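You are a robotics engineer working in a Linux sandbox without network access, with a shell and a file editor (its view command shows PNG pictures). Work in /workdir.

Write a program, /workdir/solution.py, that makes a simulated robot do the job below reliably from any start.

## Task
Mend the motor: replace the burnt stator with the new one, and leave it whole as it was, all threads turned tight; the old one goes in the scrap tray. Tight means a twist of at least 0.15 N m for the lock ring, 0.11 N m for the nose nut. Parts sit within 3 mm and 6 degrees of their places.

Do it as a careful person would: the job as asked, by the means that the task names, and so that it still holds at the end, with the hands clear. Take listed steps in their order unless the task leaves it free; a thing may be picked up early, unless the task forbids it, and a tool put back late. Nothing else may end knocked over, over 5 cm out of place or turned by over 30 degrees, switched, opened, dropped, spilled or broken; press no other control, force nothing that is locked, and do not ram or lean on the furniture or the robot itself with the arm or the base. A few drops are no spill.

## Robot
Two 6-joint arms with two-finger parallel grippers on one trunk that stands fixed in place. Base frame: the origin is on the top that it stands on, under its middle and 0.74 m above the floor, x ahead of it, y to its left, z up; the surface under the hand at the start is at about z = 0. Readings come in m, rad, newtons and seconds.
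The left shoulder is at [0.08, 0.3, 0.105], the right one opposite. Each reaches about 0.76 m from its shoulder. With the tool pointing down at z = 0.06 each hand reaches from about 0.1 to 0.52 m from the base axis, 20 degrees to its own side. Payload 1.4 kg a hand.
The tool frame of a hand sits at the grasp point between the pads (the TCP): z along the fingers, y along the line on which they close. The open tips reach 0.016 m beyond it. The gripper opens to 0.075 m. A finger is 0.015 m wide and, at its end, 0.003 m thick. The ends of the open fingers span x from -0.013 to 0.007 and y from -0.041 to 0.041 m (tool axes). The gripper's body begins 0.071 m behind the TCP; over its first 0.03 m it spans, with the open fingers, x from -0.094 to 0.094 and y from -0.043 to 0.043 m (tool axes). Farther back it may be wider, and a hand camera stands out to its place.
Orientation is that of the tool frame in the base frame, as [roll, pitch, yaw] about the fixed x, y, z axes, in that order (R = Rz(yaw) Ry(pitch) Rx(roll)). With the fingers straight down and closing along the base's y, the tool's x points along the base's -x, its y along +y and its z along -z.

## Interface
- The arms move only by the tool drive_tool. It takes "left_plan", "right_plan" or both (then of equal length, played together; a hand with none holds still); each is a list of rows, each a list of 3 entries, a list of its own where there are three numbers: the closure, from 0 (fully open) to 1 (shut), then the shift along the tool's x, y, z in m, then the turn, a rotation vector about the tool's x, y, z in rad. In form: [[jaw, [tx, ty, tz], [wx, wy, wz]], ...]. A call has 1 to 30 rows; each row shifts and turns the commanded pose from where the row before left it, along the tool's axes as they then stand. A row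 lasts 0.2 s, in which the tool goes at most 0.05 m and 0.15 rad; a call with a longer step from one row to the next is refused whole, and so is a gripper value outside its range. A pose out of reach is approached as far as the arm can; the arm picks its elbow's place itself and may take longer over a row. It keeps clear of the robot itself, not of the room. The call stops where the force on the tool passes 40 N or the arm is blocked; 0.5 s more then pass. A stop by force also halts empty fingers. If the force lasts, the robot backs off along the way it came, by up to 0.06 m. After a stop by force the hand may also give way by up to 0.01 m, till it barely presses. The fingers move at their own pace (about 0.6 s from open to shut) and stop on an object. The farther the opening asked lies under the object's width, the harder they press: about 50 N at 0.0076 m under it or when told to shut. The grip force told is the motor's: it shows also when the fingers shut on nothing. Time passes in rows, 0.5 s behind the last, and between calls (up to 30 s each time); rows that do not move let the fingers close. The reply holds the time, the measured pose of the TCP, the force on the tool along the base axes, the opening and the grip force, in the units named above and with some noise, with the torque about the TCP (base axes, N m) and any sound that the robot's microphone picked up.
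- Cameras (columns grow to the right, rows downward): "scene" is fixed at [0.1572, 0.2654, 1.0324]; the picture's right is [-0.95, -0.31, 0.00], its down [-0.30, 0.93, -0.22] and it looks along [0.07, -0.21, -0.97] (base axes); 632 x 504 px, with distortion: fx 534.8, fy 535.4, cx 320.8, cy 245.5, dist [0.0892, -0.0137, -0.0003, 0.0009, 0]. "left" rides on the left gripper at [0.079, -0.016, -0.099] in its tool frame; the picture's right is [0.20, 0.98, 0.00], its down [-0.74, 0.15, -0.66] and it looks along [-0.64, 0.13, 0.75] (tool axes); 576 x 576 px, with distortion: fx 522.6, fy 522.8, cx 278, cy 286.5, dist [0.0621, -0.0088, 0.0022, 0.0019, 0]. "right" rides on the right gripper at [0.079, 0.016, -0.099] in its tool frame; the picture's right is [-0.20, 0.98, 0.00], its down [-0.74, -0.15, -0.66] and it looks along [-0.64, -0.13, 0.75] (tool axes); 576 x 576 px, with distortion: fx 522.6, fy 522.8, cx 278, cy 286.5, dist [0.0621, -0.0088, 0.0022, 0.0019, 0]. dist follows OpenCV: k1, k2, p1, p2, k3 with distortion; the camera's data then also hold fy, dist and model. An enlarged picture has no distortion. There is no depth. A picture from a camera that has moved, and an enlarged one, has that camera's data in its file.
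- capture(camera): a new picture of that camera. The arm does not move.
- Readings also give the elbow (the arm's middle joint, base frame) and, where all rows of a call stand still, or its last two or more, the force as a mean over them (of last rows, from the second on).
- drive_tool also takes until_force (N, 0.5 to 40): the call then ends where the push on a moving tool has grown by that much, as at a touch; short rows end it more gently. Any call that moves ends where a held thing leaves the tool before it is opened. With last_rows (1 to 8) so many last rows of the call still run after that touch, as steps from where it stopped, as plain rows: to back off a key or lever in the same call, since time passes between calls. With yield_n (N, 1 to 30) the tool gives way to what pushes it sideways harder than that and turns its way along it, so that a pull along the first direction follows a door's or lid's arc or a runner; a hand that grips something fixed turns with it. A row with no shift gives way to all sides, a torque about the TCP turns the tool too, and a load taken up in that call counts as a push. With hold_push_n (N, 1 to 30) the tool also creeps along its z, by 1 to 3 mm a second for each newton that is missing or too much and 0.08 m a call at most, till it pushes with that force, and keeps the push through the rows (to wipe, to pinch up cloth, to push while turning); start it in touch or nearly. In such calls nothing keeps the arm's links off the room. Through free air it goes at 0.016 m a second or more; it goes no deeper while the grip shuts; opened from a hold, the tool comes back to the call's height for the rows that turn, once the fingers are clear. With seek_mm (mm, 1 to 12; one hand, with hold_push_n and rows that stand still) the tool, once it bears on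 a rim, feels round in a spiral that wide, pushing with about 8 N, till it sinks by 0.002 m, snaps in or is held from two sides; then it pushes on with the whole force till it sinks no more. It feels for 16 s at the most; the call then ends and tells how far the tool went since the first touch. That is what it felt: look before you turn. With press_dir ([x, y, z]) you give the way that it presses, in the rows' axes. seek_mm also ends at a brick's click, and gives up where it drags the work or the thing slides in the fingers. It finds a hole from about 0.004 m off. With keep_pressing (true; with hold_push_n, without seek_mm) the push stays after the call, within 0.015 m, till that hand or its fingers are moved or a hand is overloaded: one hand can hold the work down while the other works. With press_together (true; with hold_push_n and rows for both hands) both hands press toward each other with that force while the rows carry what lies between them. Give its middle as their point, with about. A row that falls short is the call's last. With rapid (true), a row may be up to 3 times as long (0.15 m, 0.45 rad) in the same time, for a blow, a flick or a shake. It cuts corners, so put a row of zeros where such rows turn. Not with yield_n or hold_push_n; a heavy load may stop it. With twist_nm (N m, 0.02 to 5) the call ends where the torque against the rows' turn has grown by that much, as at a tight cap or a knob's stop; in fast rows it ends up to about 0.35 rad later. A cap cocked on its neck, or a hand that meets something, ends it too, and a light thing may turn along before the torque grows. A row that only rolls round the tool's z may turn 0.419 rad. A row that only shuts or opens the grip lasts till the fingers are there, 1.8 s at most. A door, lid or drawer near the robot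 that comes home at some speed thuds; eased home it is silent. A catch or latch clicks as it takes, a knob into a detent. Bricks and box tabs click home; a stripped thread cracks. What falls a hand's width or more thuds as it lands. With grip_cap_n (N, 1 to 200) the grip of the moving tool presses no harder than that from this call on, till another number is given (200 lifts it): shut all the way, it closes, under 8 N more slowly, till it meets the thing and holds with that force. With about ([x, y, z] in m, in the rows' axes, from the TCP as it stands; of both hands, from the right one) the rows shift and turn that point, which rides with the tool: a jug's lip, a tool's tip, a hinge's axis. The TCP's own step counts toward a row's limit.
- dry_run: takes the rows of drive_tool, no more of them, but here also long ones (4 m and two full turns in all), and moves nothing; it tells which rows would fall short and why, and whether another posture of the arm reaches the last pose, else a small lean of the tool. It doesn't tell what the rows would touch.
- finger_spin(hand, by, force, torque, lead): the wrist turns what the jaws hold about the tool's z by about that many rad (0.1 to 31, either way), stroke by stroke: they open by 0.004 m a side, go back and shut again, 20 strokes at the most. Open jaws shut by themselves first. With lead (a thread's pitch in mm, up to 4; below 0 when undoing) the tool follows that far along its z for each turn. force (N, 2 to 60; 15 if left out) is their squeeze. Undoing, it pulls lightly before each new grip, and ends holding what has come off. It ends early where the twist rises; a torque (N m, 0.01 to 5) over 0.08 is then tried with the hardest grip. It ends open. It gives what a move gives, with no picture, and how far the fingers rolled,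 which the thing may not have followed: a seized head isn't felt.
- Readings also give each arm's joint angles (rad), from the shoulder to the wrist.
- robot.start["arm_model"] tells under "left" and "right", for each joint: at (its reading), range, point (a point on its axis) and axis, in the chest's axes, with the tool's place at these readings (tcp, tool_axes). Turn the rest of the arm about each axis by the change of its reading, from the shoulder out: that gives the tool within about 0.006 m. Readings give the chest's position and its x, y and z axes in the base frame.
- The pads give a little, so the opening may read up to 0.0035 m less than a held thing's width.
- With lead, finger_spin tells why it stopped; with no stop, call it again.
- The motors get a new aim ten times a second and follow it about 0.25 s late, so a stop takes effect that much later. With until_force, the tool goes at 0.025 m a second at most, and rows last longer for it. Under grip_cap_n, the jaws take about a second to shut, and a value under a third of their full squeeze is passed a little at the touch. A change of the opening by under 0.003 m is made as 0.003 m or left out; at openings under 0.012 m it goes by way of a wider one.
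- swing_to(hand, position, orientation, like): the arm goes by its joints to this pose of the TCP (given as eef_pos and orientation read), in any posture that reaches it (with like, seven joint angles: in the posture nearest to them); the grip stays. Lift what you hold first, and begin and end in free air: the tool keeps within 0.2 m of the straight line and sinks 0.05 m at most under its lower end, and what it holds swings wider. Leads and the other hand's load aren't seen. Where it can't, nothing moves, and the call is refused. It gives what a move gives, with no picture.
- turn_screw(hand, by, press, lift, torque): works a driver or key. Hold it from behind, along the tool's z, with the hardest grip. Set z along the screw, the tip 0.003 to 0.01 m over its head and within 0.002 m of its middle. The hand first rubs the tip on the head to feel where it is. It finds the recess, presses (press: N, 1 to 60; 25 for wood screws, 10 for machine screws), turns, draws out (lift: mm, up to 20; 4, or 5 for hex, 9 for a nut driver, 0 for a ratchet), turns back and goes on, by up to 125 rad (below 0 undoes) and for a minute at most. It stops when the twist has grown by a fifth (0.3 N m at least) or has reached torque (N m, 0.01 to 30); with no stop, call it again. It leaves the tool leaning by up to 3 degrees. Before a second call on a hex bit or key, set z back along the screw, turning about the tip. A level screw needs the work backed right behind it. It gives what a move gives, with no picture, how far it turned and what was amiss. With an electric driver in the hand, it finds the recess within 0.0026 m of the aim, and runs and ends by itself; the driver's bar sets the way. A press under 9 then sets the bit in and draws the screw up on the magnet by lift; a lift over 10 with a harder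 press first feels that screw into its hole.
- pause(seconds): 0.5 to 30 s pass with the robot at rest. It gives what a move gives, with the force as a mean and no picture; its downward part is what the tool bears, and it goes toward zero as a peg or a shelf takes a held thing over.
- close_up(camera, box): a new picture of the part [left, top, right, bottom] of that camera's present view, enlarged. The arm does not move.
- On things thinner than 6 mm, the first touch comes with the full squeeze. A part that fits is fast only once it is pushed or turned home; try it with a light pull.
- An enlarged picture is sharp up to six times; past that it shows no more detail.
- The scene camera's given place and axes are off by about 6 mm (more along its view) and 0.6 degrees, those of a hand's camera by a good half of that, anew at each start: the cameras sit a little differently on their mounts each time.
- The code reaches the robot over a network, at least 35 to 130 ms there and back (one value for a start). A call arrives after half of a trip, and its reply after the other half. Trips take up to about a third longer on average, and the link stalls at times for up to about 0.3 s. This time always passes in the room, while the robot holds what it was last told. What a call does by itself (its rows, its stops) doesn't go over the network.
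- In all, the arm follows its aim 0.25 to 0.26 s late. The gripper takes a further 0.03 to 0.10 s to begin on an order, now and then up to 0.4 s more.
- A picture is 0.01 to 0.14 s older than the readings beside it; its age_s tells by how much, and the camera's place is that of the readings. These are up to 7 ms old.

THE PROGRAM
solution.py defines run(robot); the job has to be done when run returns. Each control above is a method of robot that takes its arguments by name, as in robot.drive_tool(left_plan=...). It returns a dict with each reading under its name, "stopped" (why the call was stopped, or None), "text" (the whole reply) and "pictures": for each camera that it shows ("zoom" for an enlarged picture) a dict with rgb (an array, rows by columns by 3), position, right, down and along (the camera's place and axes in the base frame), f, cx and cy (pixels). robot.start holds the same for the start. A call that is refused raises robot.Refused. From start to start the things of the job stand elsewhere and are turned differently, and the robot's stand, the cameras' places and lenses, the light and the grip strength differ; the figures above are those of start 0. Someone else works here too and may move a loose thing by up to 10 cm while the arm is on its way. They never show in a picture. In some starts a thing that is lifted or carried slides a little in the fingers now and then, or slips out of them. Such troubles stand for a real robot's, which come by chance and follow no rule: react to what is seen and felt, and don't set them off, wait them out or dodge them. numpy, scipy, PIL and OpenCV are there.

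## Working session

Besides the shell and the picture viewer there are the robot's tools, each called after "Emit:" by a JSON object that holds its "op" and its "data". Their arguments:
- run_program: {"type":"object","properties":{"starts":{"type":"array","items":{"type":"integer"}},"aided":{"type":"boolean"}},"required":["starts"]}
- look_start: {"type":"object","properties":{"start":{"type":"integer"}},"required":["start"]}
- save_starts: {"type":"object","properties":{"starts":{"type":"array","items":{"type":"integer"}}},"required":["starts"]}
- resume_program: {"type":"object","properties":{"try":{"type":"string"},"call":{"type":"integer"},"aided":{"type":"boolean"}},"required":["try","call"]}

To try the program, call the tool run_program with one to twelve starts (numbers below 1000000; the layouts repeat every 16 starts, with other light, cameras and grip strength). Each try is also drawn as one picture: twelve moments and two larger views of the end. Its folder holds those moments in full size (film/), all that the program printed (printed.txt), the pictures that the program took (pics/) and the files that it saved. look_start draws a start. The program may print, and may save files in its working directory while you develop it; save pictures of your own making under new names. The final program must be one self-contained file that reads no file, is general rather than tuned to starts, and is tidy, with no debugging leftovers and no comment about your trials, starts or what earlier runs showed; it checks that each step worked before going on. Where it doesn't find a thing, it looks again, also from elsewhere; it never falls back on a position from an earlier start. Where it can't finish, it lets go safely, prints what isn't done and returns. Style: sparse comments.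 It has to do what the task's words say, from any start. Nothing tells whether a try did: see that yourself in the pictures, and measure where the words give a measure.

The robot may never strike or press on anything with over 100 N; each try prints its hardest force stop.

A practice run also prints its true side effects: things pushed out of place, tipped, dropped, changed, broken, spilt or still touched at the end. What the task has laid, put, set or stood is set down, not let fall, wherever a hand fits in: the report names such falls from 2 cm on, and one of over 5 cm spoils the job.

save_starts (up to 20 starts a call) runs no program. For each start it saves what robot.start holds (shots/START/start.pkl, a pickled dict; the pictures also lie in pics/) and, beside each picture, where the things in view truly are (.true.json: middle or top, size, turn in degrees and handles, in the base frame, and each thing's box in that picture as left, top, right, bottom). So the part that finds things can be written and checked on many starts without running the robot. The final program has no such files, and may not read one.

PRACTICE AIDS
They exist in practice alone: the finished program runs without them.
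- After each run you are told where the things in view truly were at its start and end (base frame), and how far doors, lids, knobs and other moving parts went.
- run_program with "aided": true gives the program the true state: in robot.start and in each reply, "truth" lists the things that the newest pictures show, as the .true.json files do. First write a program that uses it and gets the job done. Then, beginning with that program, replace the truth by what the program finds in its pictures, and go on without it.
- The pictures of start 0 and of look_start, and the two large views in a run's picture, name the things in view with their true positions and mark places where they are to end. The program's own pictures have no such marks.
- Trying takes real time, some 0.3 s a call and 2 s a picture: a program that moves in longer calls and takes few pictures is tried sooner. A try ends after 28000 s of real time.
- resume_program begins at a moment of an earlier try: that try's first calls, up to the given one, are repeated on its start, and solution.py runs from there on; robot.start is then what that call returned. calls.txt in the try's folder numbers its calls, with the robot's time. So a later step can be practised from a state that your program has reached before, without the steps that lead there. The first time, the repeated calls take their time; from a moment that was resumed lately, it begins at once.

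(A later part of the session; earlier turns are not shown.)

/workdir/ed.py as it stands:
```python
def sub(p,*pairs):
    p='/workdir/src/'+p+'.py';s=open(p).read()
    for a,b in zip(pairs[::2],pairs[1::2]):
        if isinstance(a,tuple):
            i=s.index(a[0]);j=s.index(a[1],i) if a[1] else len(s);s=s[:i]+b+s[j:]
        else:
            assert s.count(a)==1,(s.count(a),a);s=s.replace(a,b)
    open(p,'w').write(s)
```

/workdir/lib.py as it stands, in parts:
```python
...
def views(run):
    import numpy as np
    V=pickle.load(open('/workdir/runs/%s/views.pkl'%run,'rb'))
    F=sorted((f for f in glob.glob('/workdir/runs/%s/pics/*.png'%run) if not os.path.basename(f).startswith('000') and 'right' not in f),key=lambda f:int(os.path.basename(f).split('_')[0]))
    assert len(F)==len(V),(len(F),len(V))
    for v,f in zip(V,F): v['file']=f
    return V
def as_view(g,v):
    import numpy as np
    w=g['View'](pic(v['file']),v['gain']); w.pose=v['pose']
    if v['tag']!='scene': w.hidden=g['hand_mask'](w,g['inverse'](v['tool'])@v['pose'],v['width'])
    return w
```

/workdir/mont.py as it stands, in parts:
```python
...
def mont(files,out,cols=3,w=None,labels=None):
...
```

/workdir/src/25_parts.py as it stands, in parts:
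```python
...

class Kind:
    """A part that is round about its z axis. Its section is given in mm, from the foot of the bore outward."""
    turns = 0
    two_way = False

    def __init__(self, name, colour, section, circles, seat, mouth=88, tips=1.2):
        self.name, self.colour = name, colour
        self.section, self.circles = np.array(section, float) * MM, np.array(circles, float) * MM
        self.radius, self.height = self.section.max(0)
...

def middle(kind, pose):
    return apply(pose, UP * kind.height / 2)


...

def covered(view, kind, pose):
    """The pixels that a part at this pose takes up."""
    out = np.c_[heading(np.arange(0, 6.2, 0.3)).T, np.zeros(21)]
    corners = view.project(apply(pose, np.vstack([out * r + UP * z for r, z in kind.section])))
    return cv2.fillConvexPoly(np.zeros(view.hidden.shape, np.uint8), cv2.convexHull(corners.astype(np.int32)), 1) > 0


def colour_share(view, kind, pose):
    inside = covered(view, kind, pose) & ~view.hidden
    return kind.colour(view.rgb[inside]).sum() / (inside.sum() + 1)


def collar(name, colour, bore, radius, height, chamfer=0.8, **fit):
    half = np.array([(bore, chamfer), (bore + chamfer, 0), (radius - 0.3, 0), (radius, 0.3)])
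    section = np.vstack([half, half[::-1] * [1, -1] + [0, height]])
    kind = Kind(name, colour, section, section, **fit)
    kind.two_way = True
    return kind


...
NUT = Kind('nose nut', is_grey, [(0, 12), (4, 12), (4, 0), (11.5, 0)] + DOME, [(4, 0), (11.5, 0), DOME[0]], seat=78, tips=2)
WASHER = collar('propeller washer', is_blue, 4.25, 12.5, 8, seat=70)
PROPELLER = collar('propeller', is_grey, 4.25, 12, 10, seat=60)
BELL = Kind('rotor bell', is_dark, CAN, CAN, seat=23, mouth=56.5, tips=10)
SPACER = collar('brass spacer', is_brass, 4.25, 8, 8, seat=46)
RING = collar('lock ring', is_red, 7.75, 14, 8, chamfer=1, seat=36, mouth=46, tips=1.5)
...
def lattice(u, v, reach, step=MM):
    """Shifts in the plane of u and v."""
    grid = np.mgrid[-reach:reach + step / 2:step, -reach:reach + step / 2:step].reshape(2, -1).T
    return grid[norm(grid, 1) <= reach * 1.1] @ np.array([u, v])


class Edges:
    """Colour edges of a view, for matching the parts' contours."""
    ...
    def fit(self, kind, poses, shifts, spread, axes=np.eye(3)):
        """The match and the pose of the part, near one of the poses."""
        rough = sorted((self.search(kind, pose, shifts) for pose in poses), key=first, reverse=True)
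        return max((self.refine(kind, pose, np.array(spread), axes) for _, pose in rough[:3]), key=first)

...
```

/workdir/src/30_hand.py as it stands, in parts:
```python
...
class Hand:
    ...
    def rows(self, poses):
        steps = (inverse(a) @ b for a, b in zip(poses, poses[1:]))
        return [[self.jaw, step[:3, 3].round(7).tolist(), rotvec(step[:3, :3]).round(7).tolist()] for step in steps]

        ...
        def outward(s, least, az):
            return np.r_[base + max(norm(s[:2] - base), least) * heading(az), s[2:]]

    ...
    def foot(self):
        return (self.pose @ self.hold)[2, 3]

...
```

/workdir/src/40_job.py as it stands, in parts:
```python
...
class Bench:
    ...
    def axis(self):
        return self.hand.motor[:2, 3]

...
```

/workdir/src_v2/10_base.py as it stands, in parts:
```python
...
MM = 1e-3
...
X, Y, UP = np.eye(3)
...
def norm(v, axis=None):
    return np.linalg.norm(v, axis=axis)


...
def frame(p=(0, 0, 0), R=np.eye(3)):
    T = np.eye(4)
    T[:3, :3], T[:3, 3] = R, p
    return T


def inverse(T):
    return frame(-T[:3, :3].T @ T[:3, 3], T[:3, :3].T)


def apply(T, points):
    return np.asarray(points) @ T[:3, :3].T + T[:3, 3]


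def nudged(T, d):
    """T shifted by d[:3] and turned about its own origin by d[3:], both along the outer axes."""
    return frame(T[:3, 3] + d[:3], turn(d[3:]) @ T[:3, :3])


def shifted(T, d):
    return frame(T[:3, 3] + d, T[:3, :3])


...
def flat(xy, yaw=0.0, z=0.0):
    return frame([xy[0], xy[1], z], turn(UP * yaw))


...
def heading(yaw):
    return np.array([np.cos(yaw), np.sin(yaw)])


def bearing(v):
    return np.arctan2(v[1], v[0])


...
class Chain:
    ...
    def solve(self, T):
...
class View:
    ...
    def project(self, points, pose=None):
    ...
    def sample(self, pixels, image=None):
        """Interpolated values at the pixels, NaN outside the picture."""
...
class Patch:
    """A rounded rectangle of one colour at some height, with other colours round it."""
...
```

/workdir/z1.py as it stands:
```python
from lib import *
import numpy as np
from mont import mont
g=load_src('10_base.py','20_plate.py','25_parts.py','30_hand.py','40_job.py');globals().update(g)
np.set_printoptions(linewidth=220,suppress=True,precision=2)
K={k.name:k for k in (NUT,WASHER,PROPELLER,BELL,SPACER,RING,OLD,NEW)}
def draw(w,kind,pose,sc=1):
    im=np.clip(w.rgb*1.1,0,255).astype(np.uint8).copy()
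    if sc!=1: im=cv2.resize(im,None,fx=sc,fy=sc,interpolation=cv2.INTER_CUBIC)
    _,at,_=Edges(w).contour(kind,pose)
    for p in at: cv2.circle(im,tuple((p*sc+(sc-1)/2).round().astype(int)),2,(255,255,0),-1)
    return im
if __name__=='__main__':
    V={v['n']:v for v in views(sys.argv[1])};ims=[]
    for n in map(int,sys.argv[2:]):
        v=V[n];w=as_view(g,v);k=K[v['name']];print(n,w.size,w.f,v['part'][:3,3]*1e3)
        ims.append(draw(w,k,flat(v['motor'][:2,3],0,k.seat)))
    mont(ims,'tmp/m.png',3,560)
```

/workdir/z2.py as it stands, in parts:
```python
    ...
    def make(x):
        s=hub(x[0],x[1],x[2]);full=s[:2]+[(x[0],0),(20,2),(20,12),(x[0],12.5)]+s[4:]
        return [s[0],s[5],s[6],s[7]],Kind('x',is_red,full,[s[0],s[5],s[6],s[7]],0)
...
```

View /workdir/tmp/m.png

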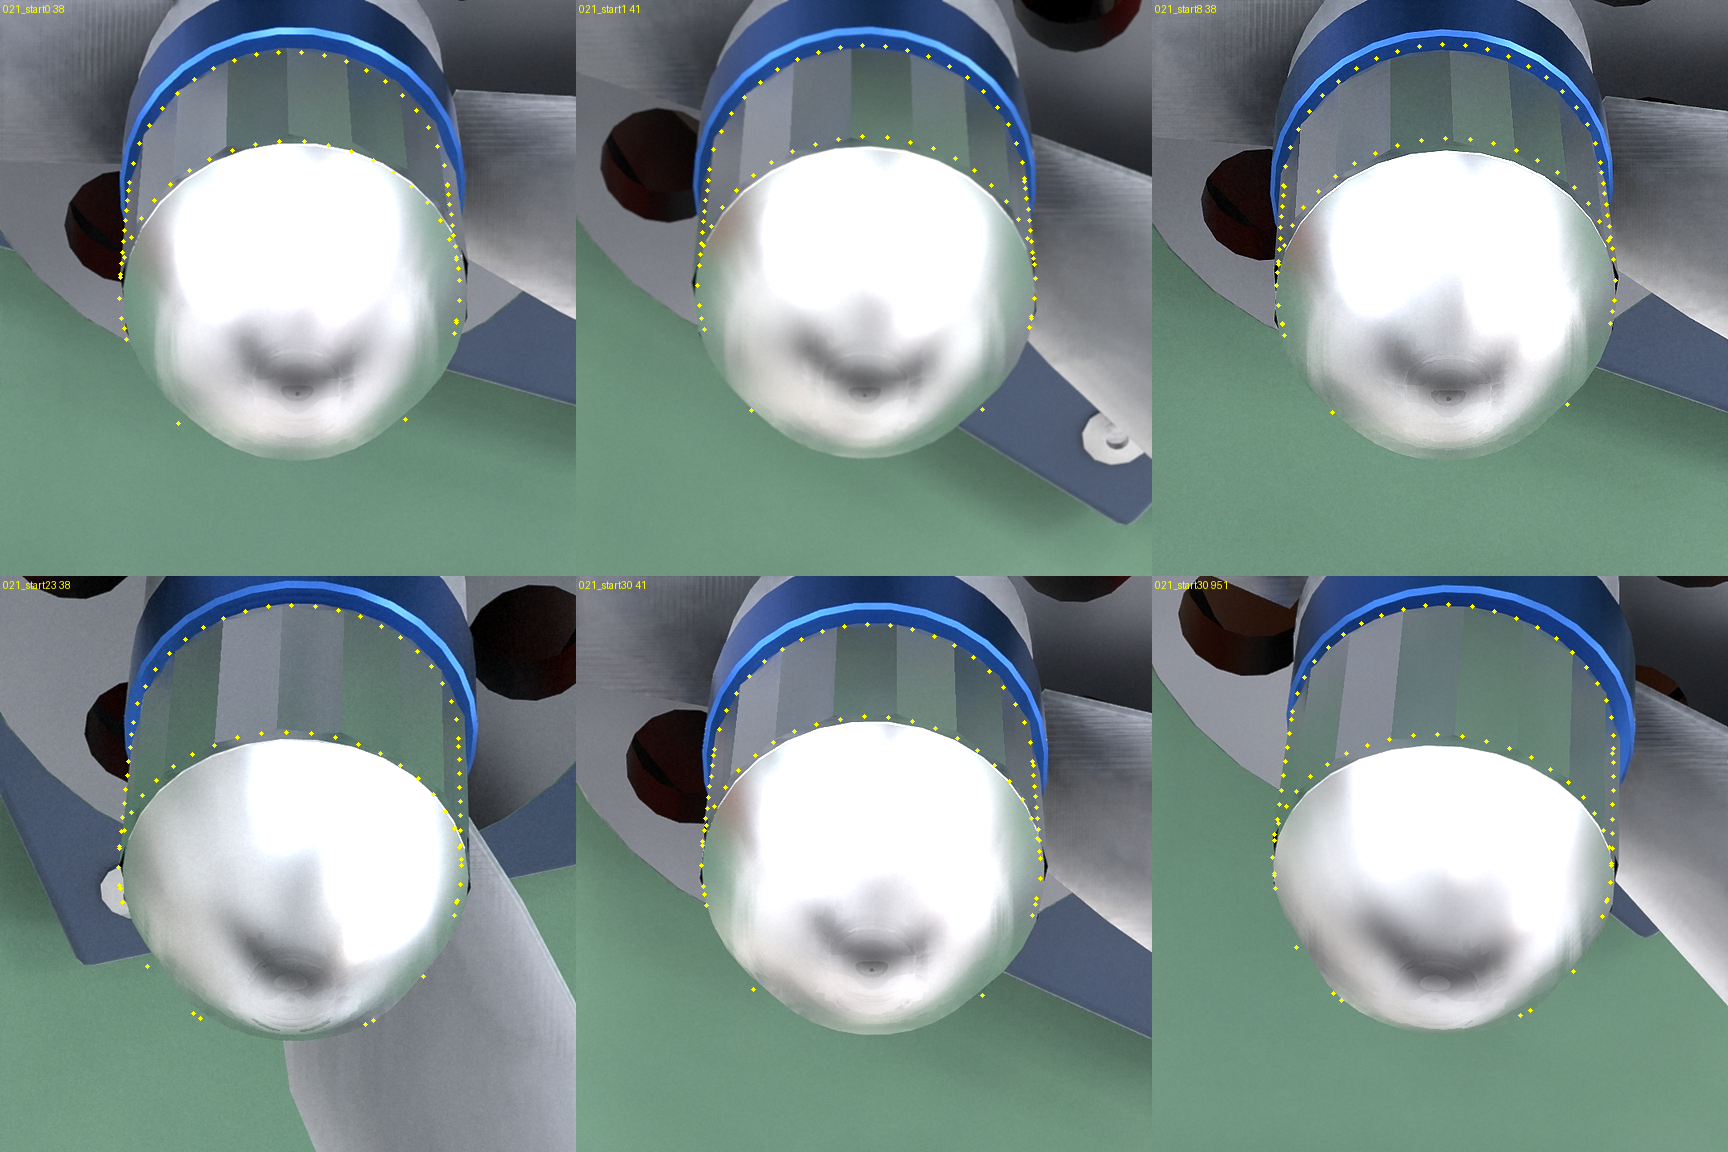

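```bash
cd /workdir && cp -r src src_v3 && python3 - <<'EOF'
from ed import sub
sub('25_parts',("class Kind:","def middle("),'''def circle(count):
    return np.c_[heading(np.linspace(0, 2 * np.pi, count, endpoint=False)).T, np.zeros(count)]


class Kind:
    """A part that is round about its z axis. Its section is given in mm, from the foot of the bore outward."""
    turns = 0
    two_way = False

    def __init__(self, name, colour, section, corners, seat, mouth=88, tips=1.5):
        self.name, self.colour, self.section = name, colour, np.array(section, float) * MM
        self.radius, self.height = self.section.max(0)
        # Heights of its foot when it is home and when its bore meets the shaft, and of the fingertips over its foot.
        self.seat, self.mouth, self.tips = seat * MM, mouth * MM, tips * MM
        self.patch = Patch(colour, 0.6 * self.height, (0, 0), self.radius, 0.4 * self.height, 0.15)
        self.rims = np.vstack([(circle(int(np.clip(4 * r, 24, 60))) * r + UP * z) * MM for r, z in corners])
        self.walls = np.array([np.r_[a + (b - a) * share, b - a] for a, b in zip(self.section, self.section[1:]) if b[1] > a[1]
                               for share in np.arange(0.5, np.ceil(norm(b - a) / (1.5 * MM))) / np.ceil(norm(b - a) / (1.5 * MM))])
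        self.solid = np.zeros((400, 400), np.uint8)
        cv2.fillPoly(self.solid, [np.round(self.section * 1e4).astype(np.int32) + 1], 1)
        self.solid = cv2.erode(self.solid, np.ones((3, 3), np.uint8))

    def contour(self, eye):
        """Points and tangents of the edges that show from eye, all in the part's frame."""
        r, z, dr, dz = self.walls.T
        cosine = (dz * r + dr * (eye[2] - z)) / (dz * norm(eye[:2]) + 1e-12)
        r, z, dr, dz, cosine = np.c_[self.walls, cosine][abs(cosine) < 1].T[:, :, None]
        points, tangents = [self.rims], [np.cross(UP, self.rims)]
        for side in (-1, 1):
            angle = bearing(eye) + side * np.arccos(cosine)
            out = X * np.cos(angle) + Y * np.sin(angle)
            points.append(out * r + UP * z)
            tangents.append(np.cross(out * dz - UP * dr, eye - points[-1]))
        points, tangents = np.vstack(points), np.vstack(tangents)
        sight = (eye - points) / norm(eye - points, 1)[:, None]
        way = points + sight * np.geomspace(0.5 * MM, 0.06, 40)[:, None, None]
        r, z = (np.clip(v * 1e4 + 1.5, 0, 399).astype(int) for v in (norm(way[..., :2], 2), way[..., 2]))
        shows = ~self.solid[z, r].any(0)
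        return points[shows], tangents[shows] / norm(tangents[shows], 1)[:, None]


''',
("def covered(","def colour_share"),'''def covered(view, kind, pose):
    """The pixels that a part at this pose takes up."""
    points = apply(pose, np.vstack([circle(20) * r + UP * z for r, z in kind.section]))
    local = apply(inverse(view.pose), points)
    corners = view.project(points[norm(local[:, :2], 1) < 1.4 * local[:, 2]]).astype(np.int32)
    mask = np.zeros(view.hidden.shape, np.uint8)
    return (cv2.fillConvexPoly(mask, cv2.convexHull(corners), 1) if len(corners) else mask) > 0


''')
EOF
cat > z4.py <<'EOF'
from z1 import *
def fitk(W,P,make,x0,sp,reaches=(12,8,5,3,2,2),sx=1.0):
    """generic: residuals by nearest contour point re-evaluated for perturbed dims (normal distance)"""
    from scipy.spatial import cKDTree
    x=np.array(x0,float);D=np.zeros((len(W),5));E=[Edges(w) for w in W];n=len(x)
    def pose(i,d): return nudged(P[i],np.r_[d[:3]*MM,d[3:]*0.01,0])
    for reach in reaches:
        kind=make(x);kinds=[make(x+0.02*e) for e in np.eye(n)];rows=[];M=[];S=[]
        for i,w in enumerate(W):
            T=pose(i,D[i]);p,at,ac=E[i].contour(kind,T)
            st=np.arange(-2*reach-2,2*reach+2.1)/2;line=at[:,None]+ac[:,None]*st[:,None]
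            ok=w.sample(line[:,[0,-1]],w.hidden).sum(1)==0
            tone=np.nan_to_num(w.sample(line,E[i].tone));sl=norm(tone[:,2:]-tone[:,:-2],2)
            l,pk,rr=sl[:,:-2],sl[:,1:-1],sl[:,2:];worth=np.minimum(pk/0.035,3)*(pk>=l)*(pk>rr)
            pick=np.arange(len(p)),(worth*np.exp(-(st[2:-2]/reach)**2)).argmax(1)
            bend=np.minimum(l+rr-2*pk,-1e-9)[pick]
            off=st[2:-2][pick[1]]+np.clip((l-rr)[pick]/bend/4,-.5,.5);s=np.clip(worth[pick]-.3,0,1)*ok
            J=np.zeros((len(p),n+5*len(W)))
            for j,k in enumerate(kinds):
                p2,at2,_=E[i].contour(k,T);d,ix=cKDTree(p2).query(p);J[:,j]=((at2[ix]-at)*ac).sum(1)/0.02*(d<0.25*MM)
            for j in range(5): J[:,n+5*i+j]=((w.project(apply(pose(i,D[i]+1e-3*np.eye(5)[j]),p))-at)*ac).sum(1)/1e-3
            rows.append(J);M.append(-off);S.append(s)
        J=np.vstack(rows);m0=np.concatenate(M);s=np.concatenate(S)
        v=np.r_[x,D.ravel()];SP=np.r_[np.ones(n)*sx,np.ravel(sp)];v0=np.r_[x0,np.zeros(D.size)];dv=np.zeros(len(v))
        for _ in range(4):
            m=m0+J@dv;wt=s/(1+(m/(0.35*reach))**2)/4
            dv=dv-np.linalg.solve((J.T*wt)@J+np.diag(1/SP**2),(J.T*wt)@m+(v+dv-v0)/SP**2)
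        v=v+dv;x=v[:n];D=v[n:].reshape(-1,5)
    print('dims',x,'share',((abs(m)<1)*s).sum()/len(m))
    return x,[pose(i,D[i]) for i in range(len(W))],D
RUNS=('021_start0','021_start1','021_start8','021_start23','021_start30')
def zooms(name,where):
    for r in RUNS:
        for v in views(r):
            if v['tag'].startswith('zoom') and v['name']==name:
                at='held' if v['hold'] is not None else 'shaft' if v['part'][2,3]>0.015 else 'table'
                if at in where: v['run']=r[9:];v['at']=at;yield v
def nut(x):
    R,zs,a,p,top=x
    dome=[(a*r,zs+(top-zs)*(1-r**p)) for r in np.linspace(1,0,30)]
    return Kind('nose nut',is_grey,[(0,12),(4,12),(4,0),(R,0),(R,zs)]+dome,[(4,0),(R,0),dome[0]],78)
if __name__=='__main__':
    Z=list(zooms('nose nut',['shaft']));W=[as_view(g,v) for v in Z];P=[flat(v['motor'][:2,3],0,0.078) for v in Z]
    x,P,D=fitk(W,P,nut,[11.6,14,11.3,2.4,25],[[.4,.4,.2,.1,.1]]*len(Z),(12,12,8,8,5,3,2,2));print(D)
    k=nut(x);mont([draw(w,k,p) for w,p in zip(W,P)],'tmp/m.png',3,576)
EOF
python3 z4.py
```

```text
dims [11.79 14.08 11.58  2.42 24.58] share 0.6925575
[[ 0.2   0.32  0.05  0.    0.01]
 [ 0.4  -0.19  0.11  0.   -0.  ]
 [ 0.57 -0.3   0.06  0.   -0.  ]
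 [ 0.3   0.27 -0.02 -0.02 -0.  ]
 [ 0.21  0.11 -0.01 -0.01 -0.01]
 [ 0.36  0.12  0.11 -0.    0.01]]
```

View /workdir/tmp/m.png

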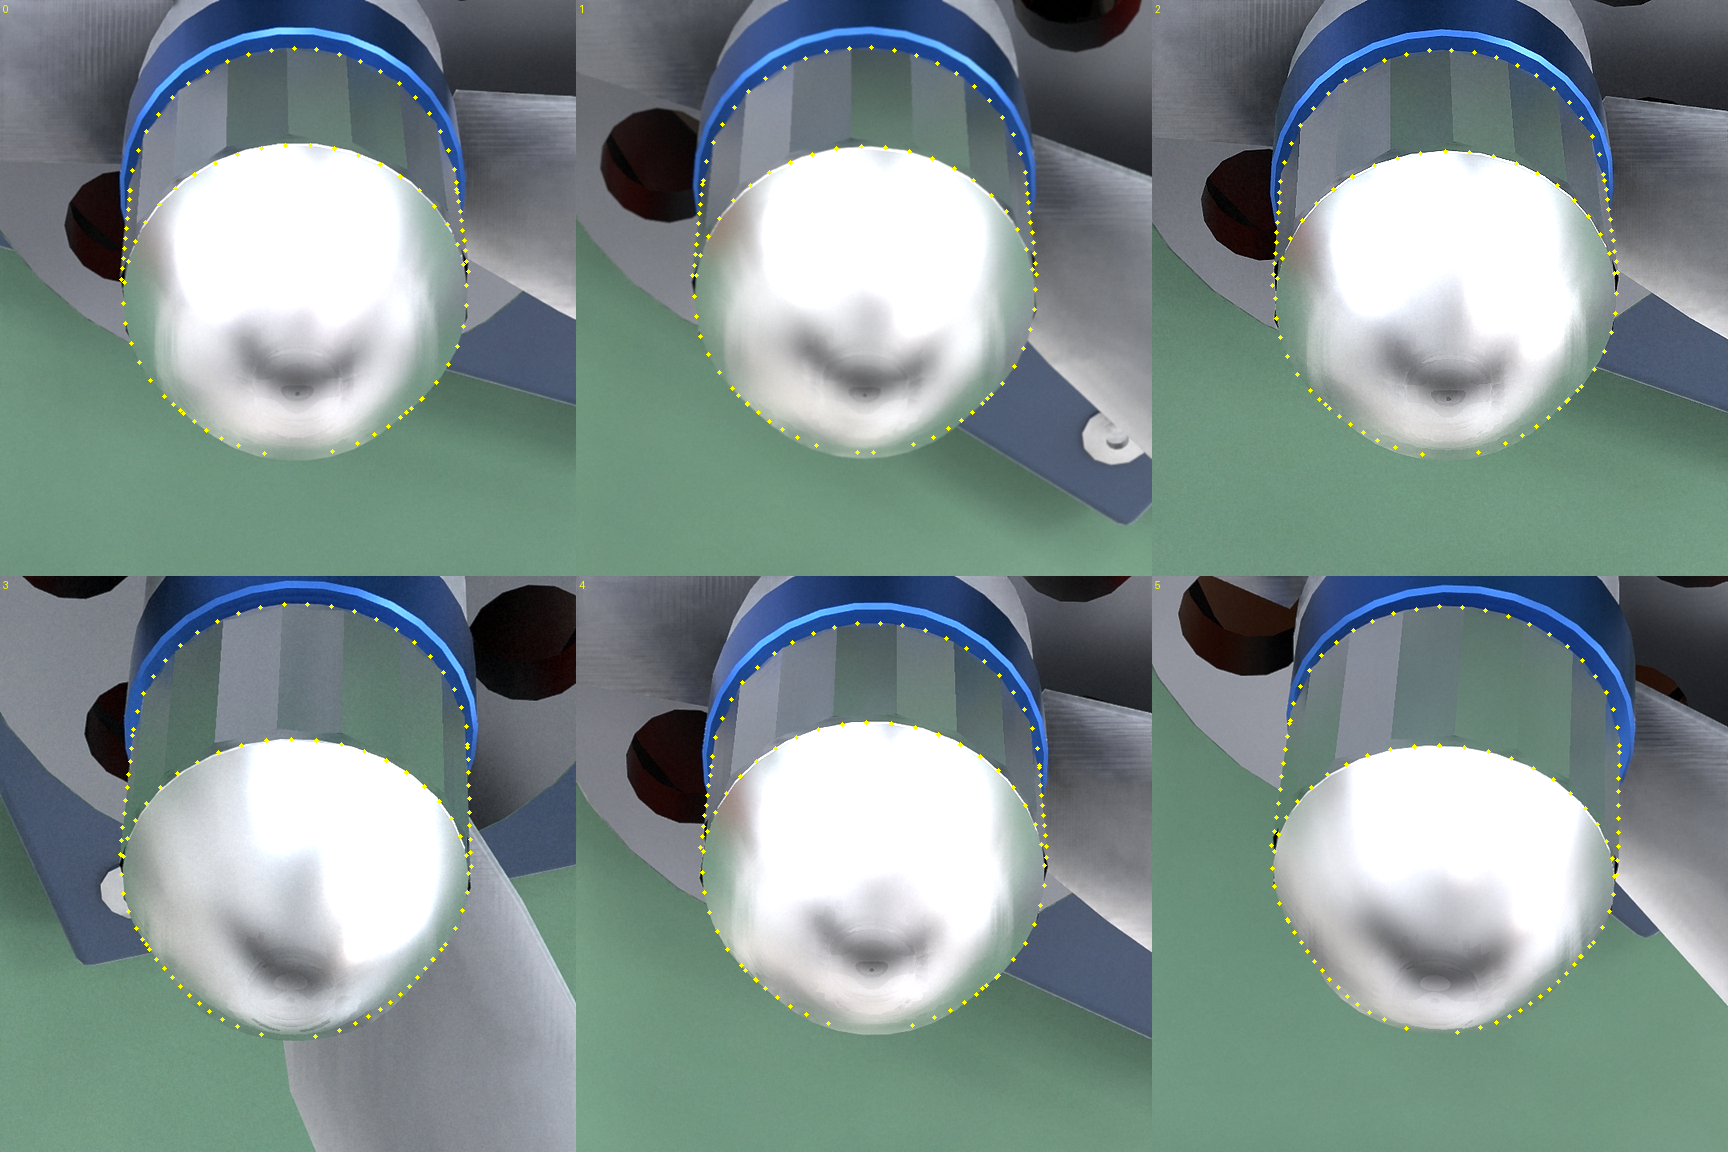

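```bash
cd /workdir && cat > z5.py <<'EOF'
from z4 import *
def col(name):
    def make(x):
        R,h,bore,c,b=x
        s=[(bore,c),(bore+c,0),(R-b,0),(R,b),(R,h-b),(R-b,h),(bore+c,h),(bore,h-c)];return Kind(name,is_red,s,s,0)
    return make
def bell(x):
    R,h,zc,Rc,b,bore,c=x
    s=[(bore,31.5),(23,31.5),(23,0),(R,0),(R,zc),(Rc,zc+.01),(Rc,h-b),(Rc-b,h),(bore+c,h),(bore,h-c)]
    return Kind('b',is_red,s,[s[0],s[3],s[5],s[6],s[7],s[8],s[9]],0)
def nut2(x):
    R,zs,a,p,top,q=x
    dome=[(a*r,zs+(top-zs)*(1-r**p)**(1/q)) for r in np.linspace(1,0,30)]
    return Kind('nose nut',is_grey,[(0,12),(4,12),(4,0),(R,0),(R,zs)]+dome,[(4,0),(R,0),dome[0]],78)
def stat(x):
    R,z0,z1,Ri=x
    s=[(7.75,1),(8.75,0),(11.75,0),(Ri,z0),(R,z0),(R,z1),(Ri,z1),(11.75,14),(8.75,14),(7.75,13)]
    return Kind('s',is_red,s,[s[0],s[4],s[5],s[7],s[8],s[9]],0)
for kind,make,x0 in [(WASHER,col('w'),[12.5,8,4.25,.8,.3]),(PROPELLER,col('w'),[12,10,4.25,.8,.3]),(SPACER,col('w'),[8,8,4.25,.8,.3]),(RING,col('w'),[14,8,7.75,1,.3]),(BELL,bell,[27,36.3,32,27,.4,4.25,.8]),(NUT,nut2,[11.8,14.1,11.58,2.42,24.8,1])]:
    if sys.argv[1:] and kind.name.split()[-1] not in sys.argv: continue
    Z=list(zooms(kind.name,['shaft','held','table']));W=[as_view(g,v) for v in Z];k=make(np.array(x0,float));P=[];sp=[];keep=[]
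    for v,w in zip(Z,W):
        if v['at']=='shaft':
            m,p=Edges(w).fit(k,[flat(v['motor'][:2,3],0,kind.seat)],lattice(X,Y,MM,.1*MM),[.3*MM,.3*MM,.1*MM]+[.001]*3);sp.append([.3,.3,.3,.1,.1])
        else:
            pose=v['part'];ray=middle(k,pose)-w.pose[:3,3];ray/=norm(ray)
            sh=(lattice(*w.pose[:3,:2].T,1.2*MM,0.2*MM)+ray*np.arange(-9,10)[:,None,None]*MM).reshape(-1,3)
            m,p=Edges(w).fit(k,[pose],sh,[2*MM]*3+[.03]*3);sp.append([3]*5)
        P.append(p)
    x,P,D=fitk(W,P,make,x0,sp,(6,4,3,3,2,2),.4)
    for v,p in zip(Z,P):
        t=inverse(v['tool'])@p
        print('  ',kind.name[-5:],v['run'],v['n'],v['at'],(p[:3,3]-v['motor'][:3,3])*1e3 if v['at']=='shaft' else t[:3,3]*1e3, np.degrees(t[:2,2]) if v['at']=='held' else p[2,3].round(4)*1e3)
EOF
python3 z5.py
```

```text
dims [12.43  7.97  4.23  0.81  0.33] share 0.7348831
   asher 0 131 shaft [-0.56  0.69 69.84] 69.8
   asher 0 137 held [ 1.4   0.41 17.24] [0.22 0.19]
   asher 1 133 shaft [-0.31 -0.35 69.99] 70.0
   asher 1 139 held [ 0.29  0.01 15.24] [ 0.07 -0.08]
   asher 8 131 shaft [-0.11  0.97 69.92] 69.9
   asher 8 137 held [ 1.35 -0.94 16.41] [ 0.15 -0.04]
   asher 8 142 held [ 1.49 -0.12 14.76] [-1.03  1.45]
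   asher 23 171 shaft [-0.07  0.17 69.91] 69.9
   asher 23 177 held [ 2.13 -0.09 16.84] [-8.11  0.23]
   asher 30 134 shaft [-0.5   0.45 69.79] 69.8
   asher 30 140 held [ 2.67  0.33 14.66] [0.87 0.17]
   asher 30 811 table [ 2.07  0.65 28.84] 0.2
   asher 30 818 held [ 0.65 -0.27 16.1 ] [-1.    0.11]
   asher 30 825 held [ 0.63 -0.59 16.08] [-0.92  0.05]
   asher 30 830 shaft [-0.12  0.54 69.83] 69.8
dims [11.93  9.96  4.23  0.81  0.33] share 0.6708839
   eller 0 149 shaft [-0.7  -0.48 59.84] 59.8
   eller 0 155 held [ 1.92 -0.4  17.15] [0.09 0.45]
   eller 23 188 shaft [-0.62  0.55 59.8 ] 59.8
   eller 23 194 held [ 3.17  0.2  16.94] [-8.52 -0.1 ]
   eller 30 152 shaft [-0.3  -0.47 60.08] 60.1
   eller 30 158 held [ 0.74  0.5  17.54] [-0.39  0.02]
   eller 30 784 table [ 0.64 -1.38 30.65] -0.3
   eller 30 791 held [ 2.59  0.35 16.72] [0.36 0.34]
   eller 30 800 held [ 2.57  0.35 16.41] [0.4  0.42]
   eller 30 805 shaft [-0.08 -0.69 59.87] 59.9
dims [8.02 8.17 4.25 0.82 0.34] share 0.60612136
   pacer 23 225 shaft [-0.19  0.08 45.96] 46.0
   pacer 23 231 held [ 3.97 -0.81 16.06] [-10.07   0.16]
   pacer 30 191 shaft [ 0.22  0.09 46.03] 46.0
   pacer 30 194 shaft [ 0.12  0.24 46.06] 46.1
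   pacer 30 200 held [ 0.18 -0.82 16.52] [-0.26  0.09]
   pacer 30 723 table [ 2.21 -0.54 29.52] 1.6
   pacer 30 730 held [ 1.55 -0.19 15.87] [-0.2   0.24]
   pacer 30 739 held [ 1.58 -0.36 16.14] [0.04 0.4 ]
   pacer 30 744 shaft [ 0.65  0.08 45.92] 45.900000000000006
dims [13.97  8.97  7.83  1.01  0.33] share 0.740792
    ring 23 242 shaft [ 0.11  0.36 35.73] 35.7
    ring 23 283 held [ 1.97  0.29 19.96] [-9.49  0.54]
    ring 30 212 shaft [-0.25  0.26 35.96] 36.0
    ring 30 261 held [ 1.44  0.33 18.66] [-0.19  0.12]
    ring 30 643 table [ 1.66  0.85 29.66] -0.1
    ring 30 650 held [ 1.21  1.06 18.14] [-0.53 -0.02]
    ring 30 654 held [ 1.39  0.98 17.92] [-0.59 -0.04]
    ring 30 662 held [ 1.5   0.62 18.17] [-2.15 -0.08]
    ring 30 716 shaft [-0.11  0.13 35.72] 35.7
dims [27.01 36.04 31.33 26.97  0.34  4.25  1.02] share 0.6980425
    bell 0 169 shaft [-0.45  0.56 22.93] 22.9
    bell 0 175 held [ 1.61  0.65 25.44] [0.27 0.1 ]
    bell 23 207 shaft [-0.1  -0.26 22.96] 23.0
    bell 23 213 held [ 5.93 -0.28 29.57] [-12.93   0.17]
    bell 30 171 shaft [ 0.15  0.14 23.17] 23.2
    bell 30 177 held [ 0.37  0.14 23.76] [0.4  0.01]
    bell 30 751 table [-0.5   1.05 38.27] 0.7
    bell 30 758 held [ 0.76 -0.01 24.11] [ 0.19 -0.72]
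    bell 30 762 held [ 0.54  0.04 23.95] [ 0.15 -0.79]
    bell 30 771 held [ 0.4  -0.13 23.99] [ 0.25 -0.8 ]
    bell 30 776 shaft [-0.28  0.14 22.97] 23.0
dims [11.81 14.   11.59  2.82 24.66  0.95] share 0.49041048
   e nut 0 38 shaft [ 0.17  0.34 78.08] 78.10000000000001
   e nut 0 119 held [-2.51  0.16 23.2 ] [-0.1   0.39]
   e nut 1 41 shaft [ 0.46 -0.2  78.08] 78.10000000000001
   e nut 1 122 held [-6.57 -0.04 27.01] [-1.78  0.16]
   e nut 8 38 shaft [ 0.67 -0.34 77.97] 78.0
   e nut 8 119 held [ 0.17  0.76 21.06] [-1.11  0.58]
   e nut 23 38 shaft [ 0.42  0.25 77.91] 77.89999999999999
   e nut 23 159 held [-0.71  1.65 25.79] [-16.76   0.42]
   e nut 30 41 shaft [ 0.29  0.09 77.91] 77.89999999999999
   e nut 30 122 held [ 1.52  0.84 17.18] [0.79 0.25]
   e nut 30 836 table [ 1.15 -0.93 32.17] -0.3
   e nut 30 843 held [-7.93  1.52 30.05] [-2.88  0.45]
   e nut 30 849 held [-0.77  0.82 29.41] [-4.44 -0.02]
   e nut 30 852 held [ 4.08  1.6  29.98] [-3.09  0.31]
   e nut 30 859 held [-4.68  0.85 24.34] [-4.35  0.32]
   e nut 30 862 held [-6.59  0.82 28.57] [-6.15  0.36]
   e nut 30 868 held [-6.47  1.75 30.53] [-10.97   0.23]
   e nut 30 951 shaft [ 0.46  0.13 78.08] 78.10000000000001
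```

```bash
cd /workdir && python3 - <<'EOF'
from ed import sub
sub('25_parts',("def collar(","PROPELLER.patch"),'''def collar(name, colour, bore, radius, height, chamfer=0.8, **fit):
    half = np.array([(bore, chamfer), (bore + chamfer, 0), (radius - 0.33, 0), (radius, 0.33)])
    section = np.vstack([half, half[::-1] * [1, -1] + [0, height]])
    kind = Kind(name, colour, section, section, **fit)
    kind.two_way = True
    return kind


def stator(name, colour):
    section = [(7.75, 1), (8.75, 0), (11.75, 0), (20.8, 2), (20.8, 12), (11.75, 14), (8.75, 14), (7.75, 13)]
    kind = Kind(name, colour, section, section, seat=22, mouth=46)
    kind.two_way = True
    return kind


DOME = [(11.58 * r, 24.65 - 10.6 * r ** 2.5) for r in np.linspace(1, 0, 24)]
CAN = [(4.25, 31.5), (23, 31.5), (23, 0), (27, 0), (27, 31.3), (27, 35.7), (26.65, 36), (5.25, 36), (4.25, 35)]
NUT = Kind('nose nut', is_grey, [(0, 12), (4, 12), (4, 0), (11.8, 0), (11.8, 14)] + DOME, [(4, 0), (11.8, 0), DOME[0]], seat=78, tips=3)
WASHER = collar('propeller washer', is_blue, 4.25, 12.45, 8, seat=70)
PROPELLER = collar('propeller', is_grey, 4.25, 11.95, 10, seat=60)
BELL = Kind('rotor bell', is_dark, CAN, CAN, seat=23, mouth=56.5, tips=10)
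SPACER = collar('brass spacer', is_brass, 4.25, 8, 8.1, seat=46)
RING = collar('lock ring', is_red, 7.8, 13.97, 9, chamfer=1, seat=36, mouth=46)
OLD, NEW = stator('burnt stator', is_dark), stator('new stator', is_copper)
BASE = collar('base', is_dark, 7, 25.5, 22, seat=0)
''')
EOF
cat > z6.py <<'EOF'
from z4 import *
Z=list(zooms('nose nut',['held']));ims=[];lab=[]
for v in Z[:8]:
    w=as_view(g,v);E=Edges(w);T=v['tool'];pose=v['part'];ray=middle(NUT,pose)-w.pose[:3,3];ray/=norm(ray)
    h0=(inverse(T)@pose)[:3,3]
    out=[]
    for d in np.arange(-10,11,2):
        m,p=E.fit(NUT,[shifted(pose,ray*d*MM)],lattice(*w.pose[:3,:2].T,1.2*MM,0.2*MM),[.3*MM]*3+[.01]*3);out.append((m,p))
    print(v['run'],v['n'],'hold',v['hold'][:3,3]*1e3,' '.join('%.0f:%.2f'%((inverse(T)@p)[2,3]*1e3,m) for m,p in out))
    m,p=max(out,key=first);im=draw(w,NUT,p);im[w.hidden,0]=160;ims.append(im);lab.append('%s %d'%(v['run'],v['n']))
mont(ims,'tmp/m.png',4,450,lab)
EOF
python3 z6.py
```

```text
0 119 hold [ 0.13  0.   18.29] 12:0.20 14:0.18 16:0.30 17:0.34 19:0.37 21:0.48 23:0.45 24:0.57 26:0.54 28:0.45 30:0.34
1 122 hold [ 0.08  0.   18.79] 14:0.20 16:0.39 17:0.23 19:0.24 20:0.41 22:0.44 24:0.50 26:0.51 27:0.48 29:0.36 31:0.31
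8 119 hold [ 1.55  0.   18.62] 8:0.26 10:0.24 11:0.27 13:0.28 14:0.28 16:0.39 18:0.50 19:0.58 21:0.52 23:0.69 24:0.49
23 159 hold [ 4.14  0.   18.12] 12:0.22 14:0.27 16:0.25 17:0.39 19:0.43 20:0.48 22:0.61 24:0.66 25:0.57 27:0.56 29:0.51
30 122 hold [ 1.19  0.   17.3 ] 9:0.24 10:0.27 12:0.23 13:0.38 15:0.45 16:0.48 18:0.55 20:0.54 22:0.56 23:0.51 25:0.50
30 843 hold [ 0.17  0.   17.73] 14:0.33 15:0.30 17:0.31 18:0.40 20:0.39 22:0.26 23:0.41 25:0.59 27:0.59 28:0.50 30:0.43
30 849 hold [-3.16  0.78 22.46] 21:0.25 21:0.41 22:0.47 24:0.40 26:0.34 28:0.35 29:0.27 31:0.27 33:0.29 35:0.31 36:0.29
30 852 hold [ 1.82  0.32 25.03] 12:0.14 13:0.21 15:0.16 17:0.13 19:0.18 21:0.20 22:0.28 24:0.20 26:0.22 28:0.22 30:0.22
```

View /workdir/tmp/m.png

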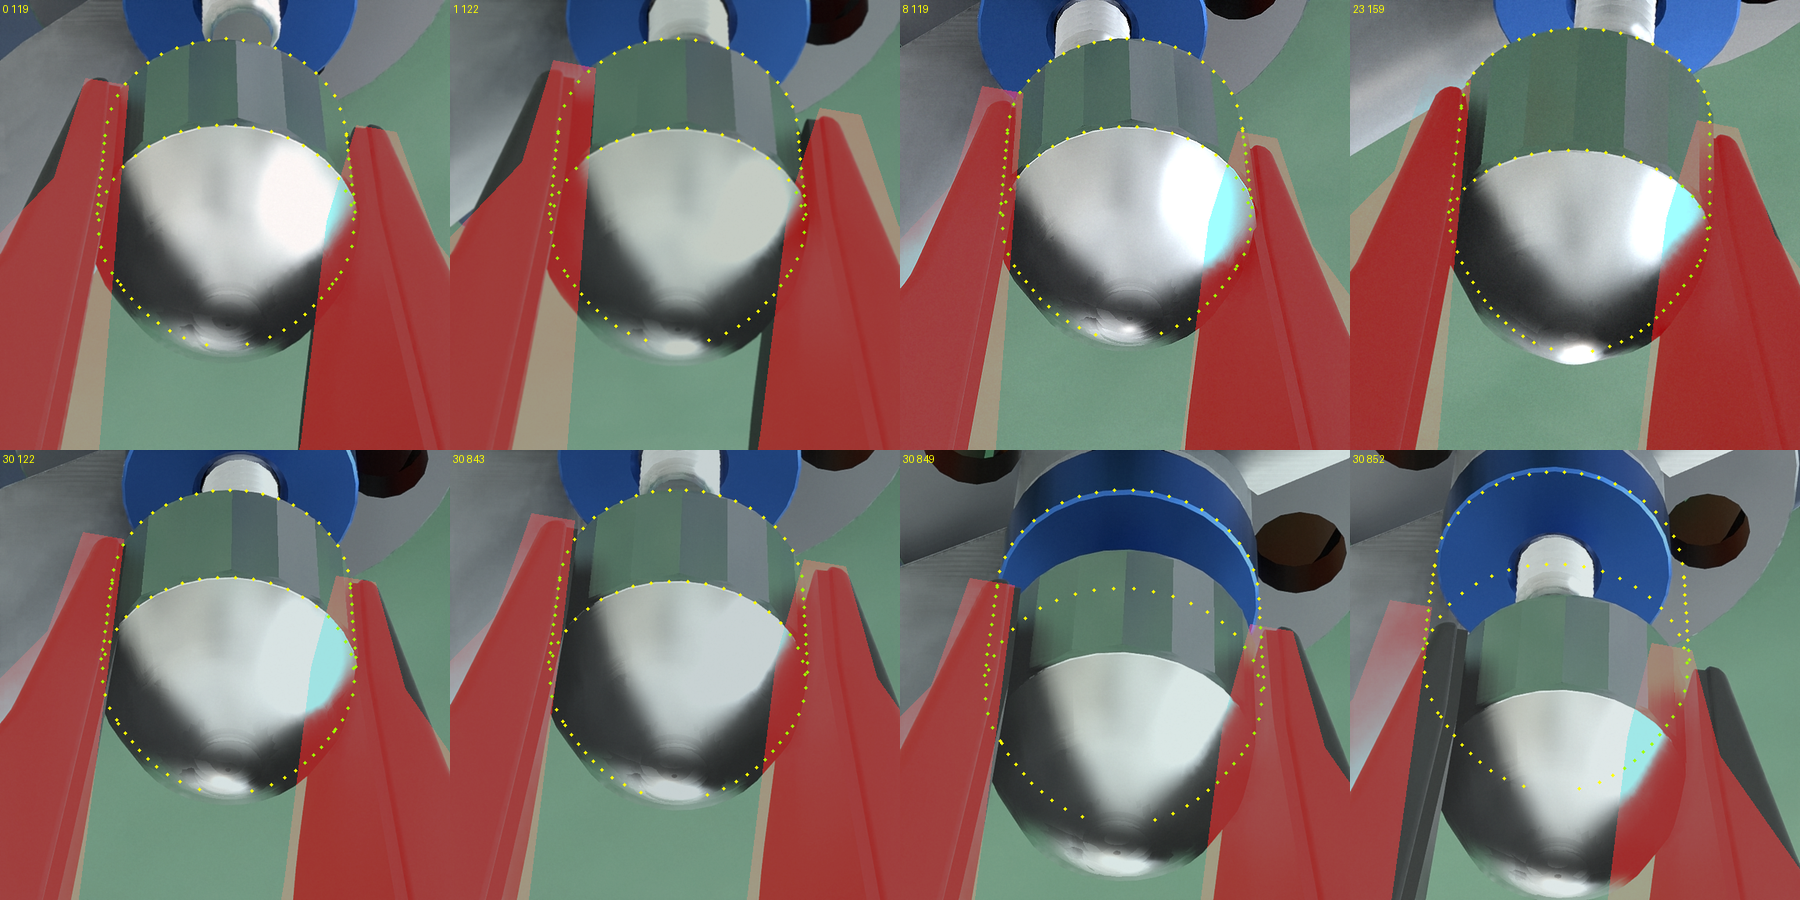

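```bash
cd /workdir && cat > z7.py <<'EOF'
from z4 import *
def nut2(x):
    R,zs,a,p,top,q,z0=x
    dome=[(a*r,zs+(top-zs)*(1-r**p)**(1/q)) for r in np.linspace(1,0,30)]
    return Kind('nose nut',is_grey,[(0,12),(4,12),(4,z0),(R,z0),(R,zs)]+dome,[(R,z0),dome[0]],78)
x0=np.array([11.8,14,11.58,2.3,25.3,1.05,.3]);k=nut2(x0)
Z=list(zooms('nose nut',['held']))[:5]+list(zooms('nose nut',['shaft','table']));W=[as_view(g,v) for v in Z];P=[];sp=[]
for v,w in zip(Z,W):
    p=v['tool']@v['hold'] if v['at']=='held' else flat(v['motor'][:2,3],0,.078) if v['at']=='shaft' else flat(v['part'][:2,3]+[.0003,.0012],0,0.001)
    m,p=Edges(w).fit(k,[p],lattice(*w.pose[:3,:2].T,2.5*MM,.15*MM),[.3*MM]*3+[.002]*3);P.append(p);sp.append([.3,.3,.3,.3,.3] if v['at']!='table' else [1,1,1,.1,.1])
x,P,D=fitk(W,P,nut2,x0,sp,(10,8,6,4,3,3,2),.4);print(D)
k=nut2(x);mont([draw(w,k,p) for w,p in zip(W,P)],'tmp/m.png',4,450)
for v,p in zip(Z,P): print(v['at'],(inverse(v['tool'])@p)[:3,3]*1e3,v['hold'][:3,3]*1e3 if v['at']=='held' else (p-v['motor'])[:3,3]*1e3)
EOF
python3 z7.py
```

```text
dims [11.78 14.05 11.57  2.71 25.34  0.92  0.08] share 0.5616015
[[ 0.03  0.08 -0.06  0.07 -0.02]
 [-0.02  0.05  0.04  0.12  0.01]
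 [ 0.05 -0.11  0.05 -0.06 -0.03]
 [-0.08  0.02 -0.07 -0.04  0.03]
 [ 0.02  0.05  0.01  0.03 -0.02]
 [-0.03  0.01  0.12 -0.05 -0.09]
 [-0.05  0.01  0.05  0.03  0.01]
 [ 0.03 -0.   -0.09 -0.   -0.02]
 [-0.04 -0.01 -0.03 -0.14  0.04]
 [-0.   -0.01  0.02 -0.04 -0.07]
 [-0.    0.22 -0.4   0.    0.01]
 [-0.04 -0.   -0.07 -0.01  0.09]]
held [ 0.16 -0.4  18.42] [ 0.13  0.   18.29]
held [-1.39 -1.43 17.75] [ 0.08  0.   18.79]
held [ 1.58  0.42 18.29] [ 1.55  0.   18.62]
held [ 3.23  0.73 17.35] [ 4.14  0.   18.12]
held [ 1.61  0.92 17.36] [ 1.19  0.   17.3 ]
shaft [-1.76  2.04 51.34] [ 0.03  0.4  78.28]
shaft [ 0.14 -0.11 49.06] [ 0.28 -0.17 78.31]
shaft [-0.49  2.2  50.8 ] [ 0.48 -0.26 78.24]
shaft [10.44  1.96 52.53] [ 0.29  0.26 78.  ]
shaft [ 0.34 -0.42 52.54] [ 0.18  0.12 78.06]
table [ 1.31 -1.   31.88] [-80.92  53.35  -0.06]
shaft [ 7.9  -0.5  46.63] [ 0.19  0.15 78.33]
```

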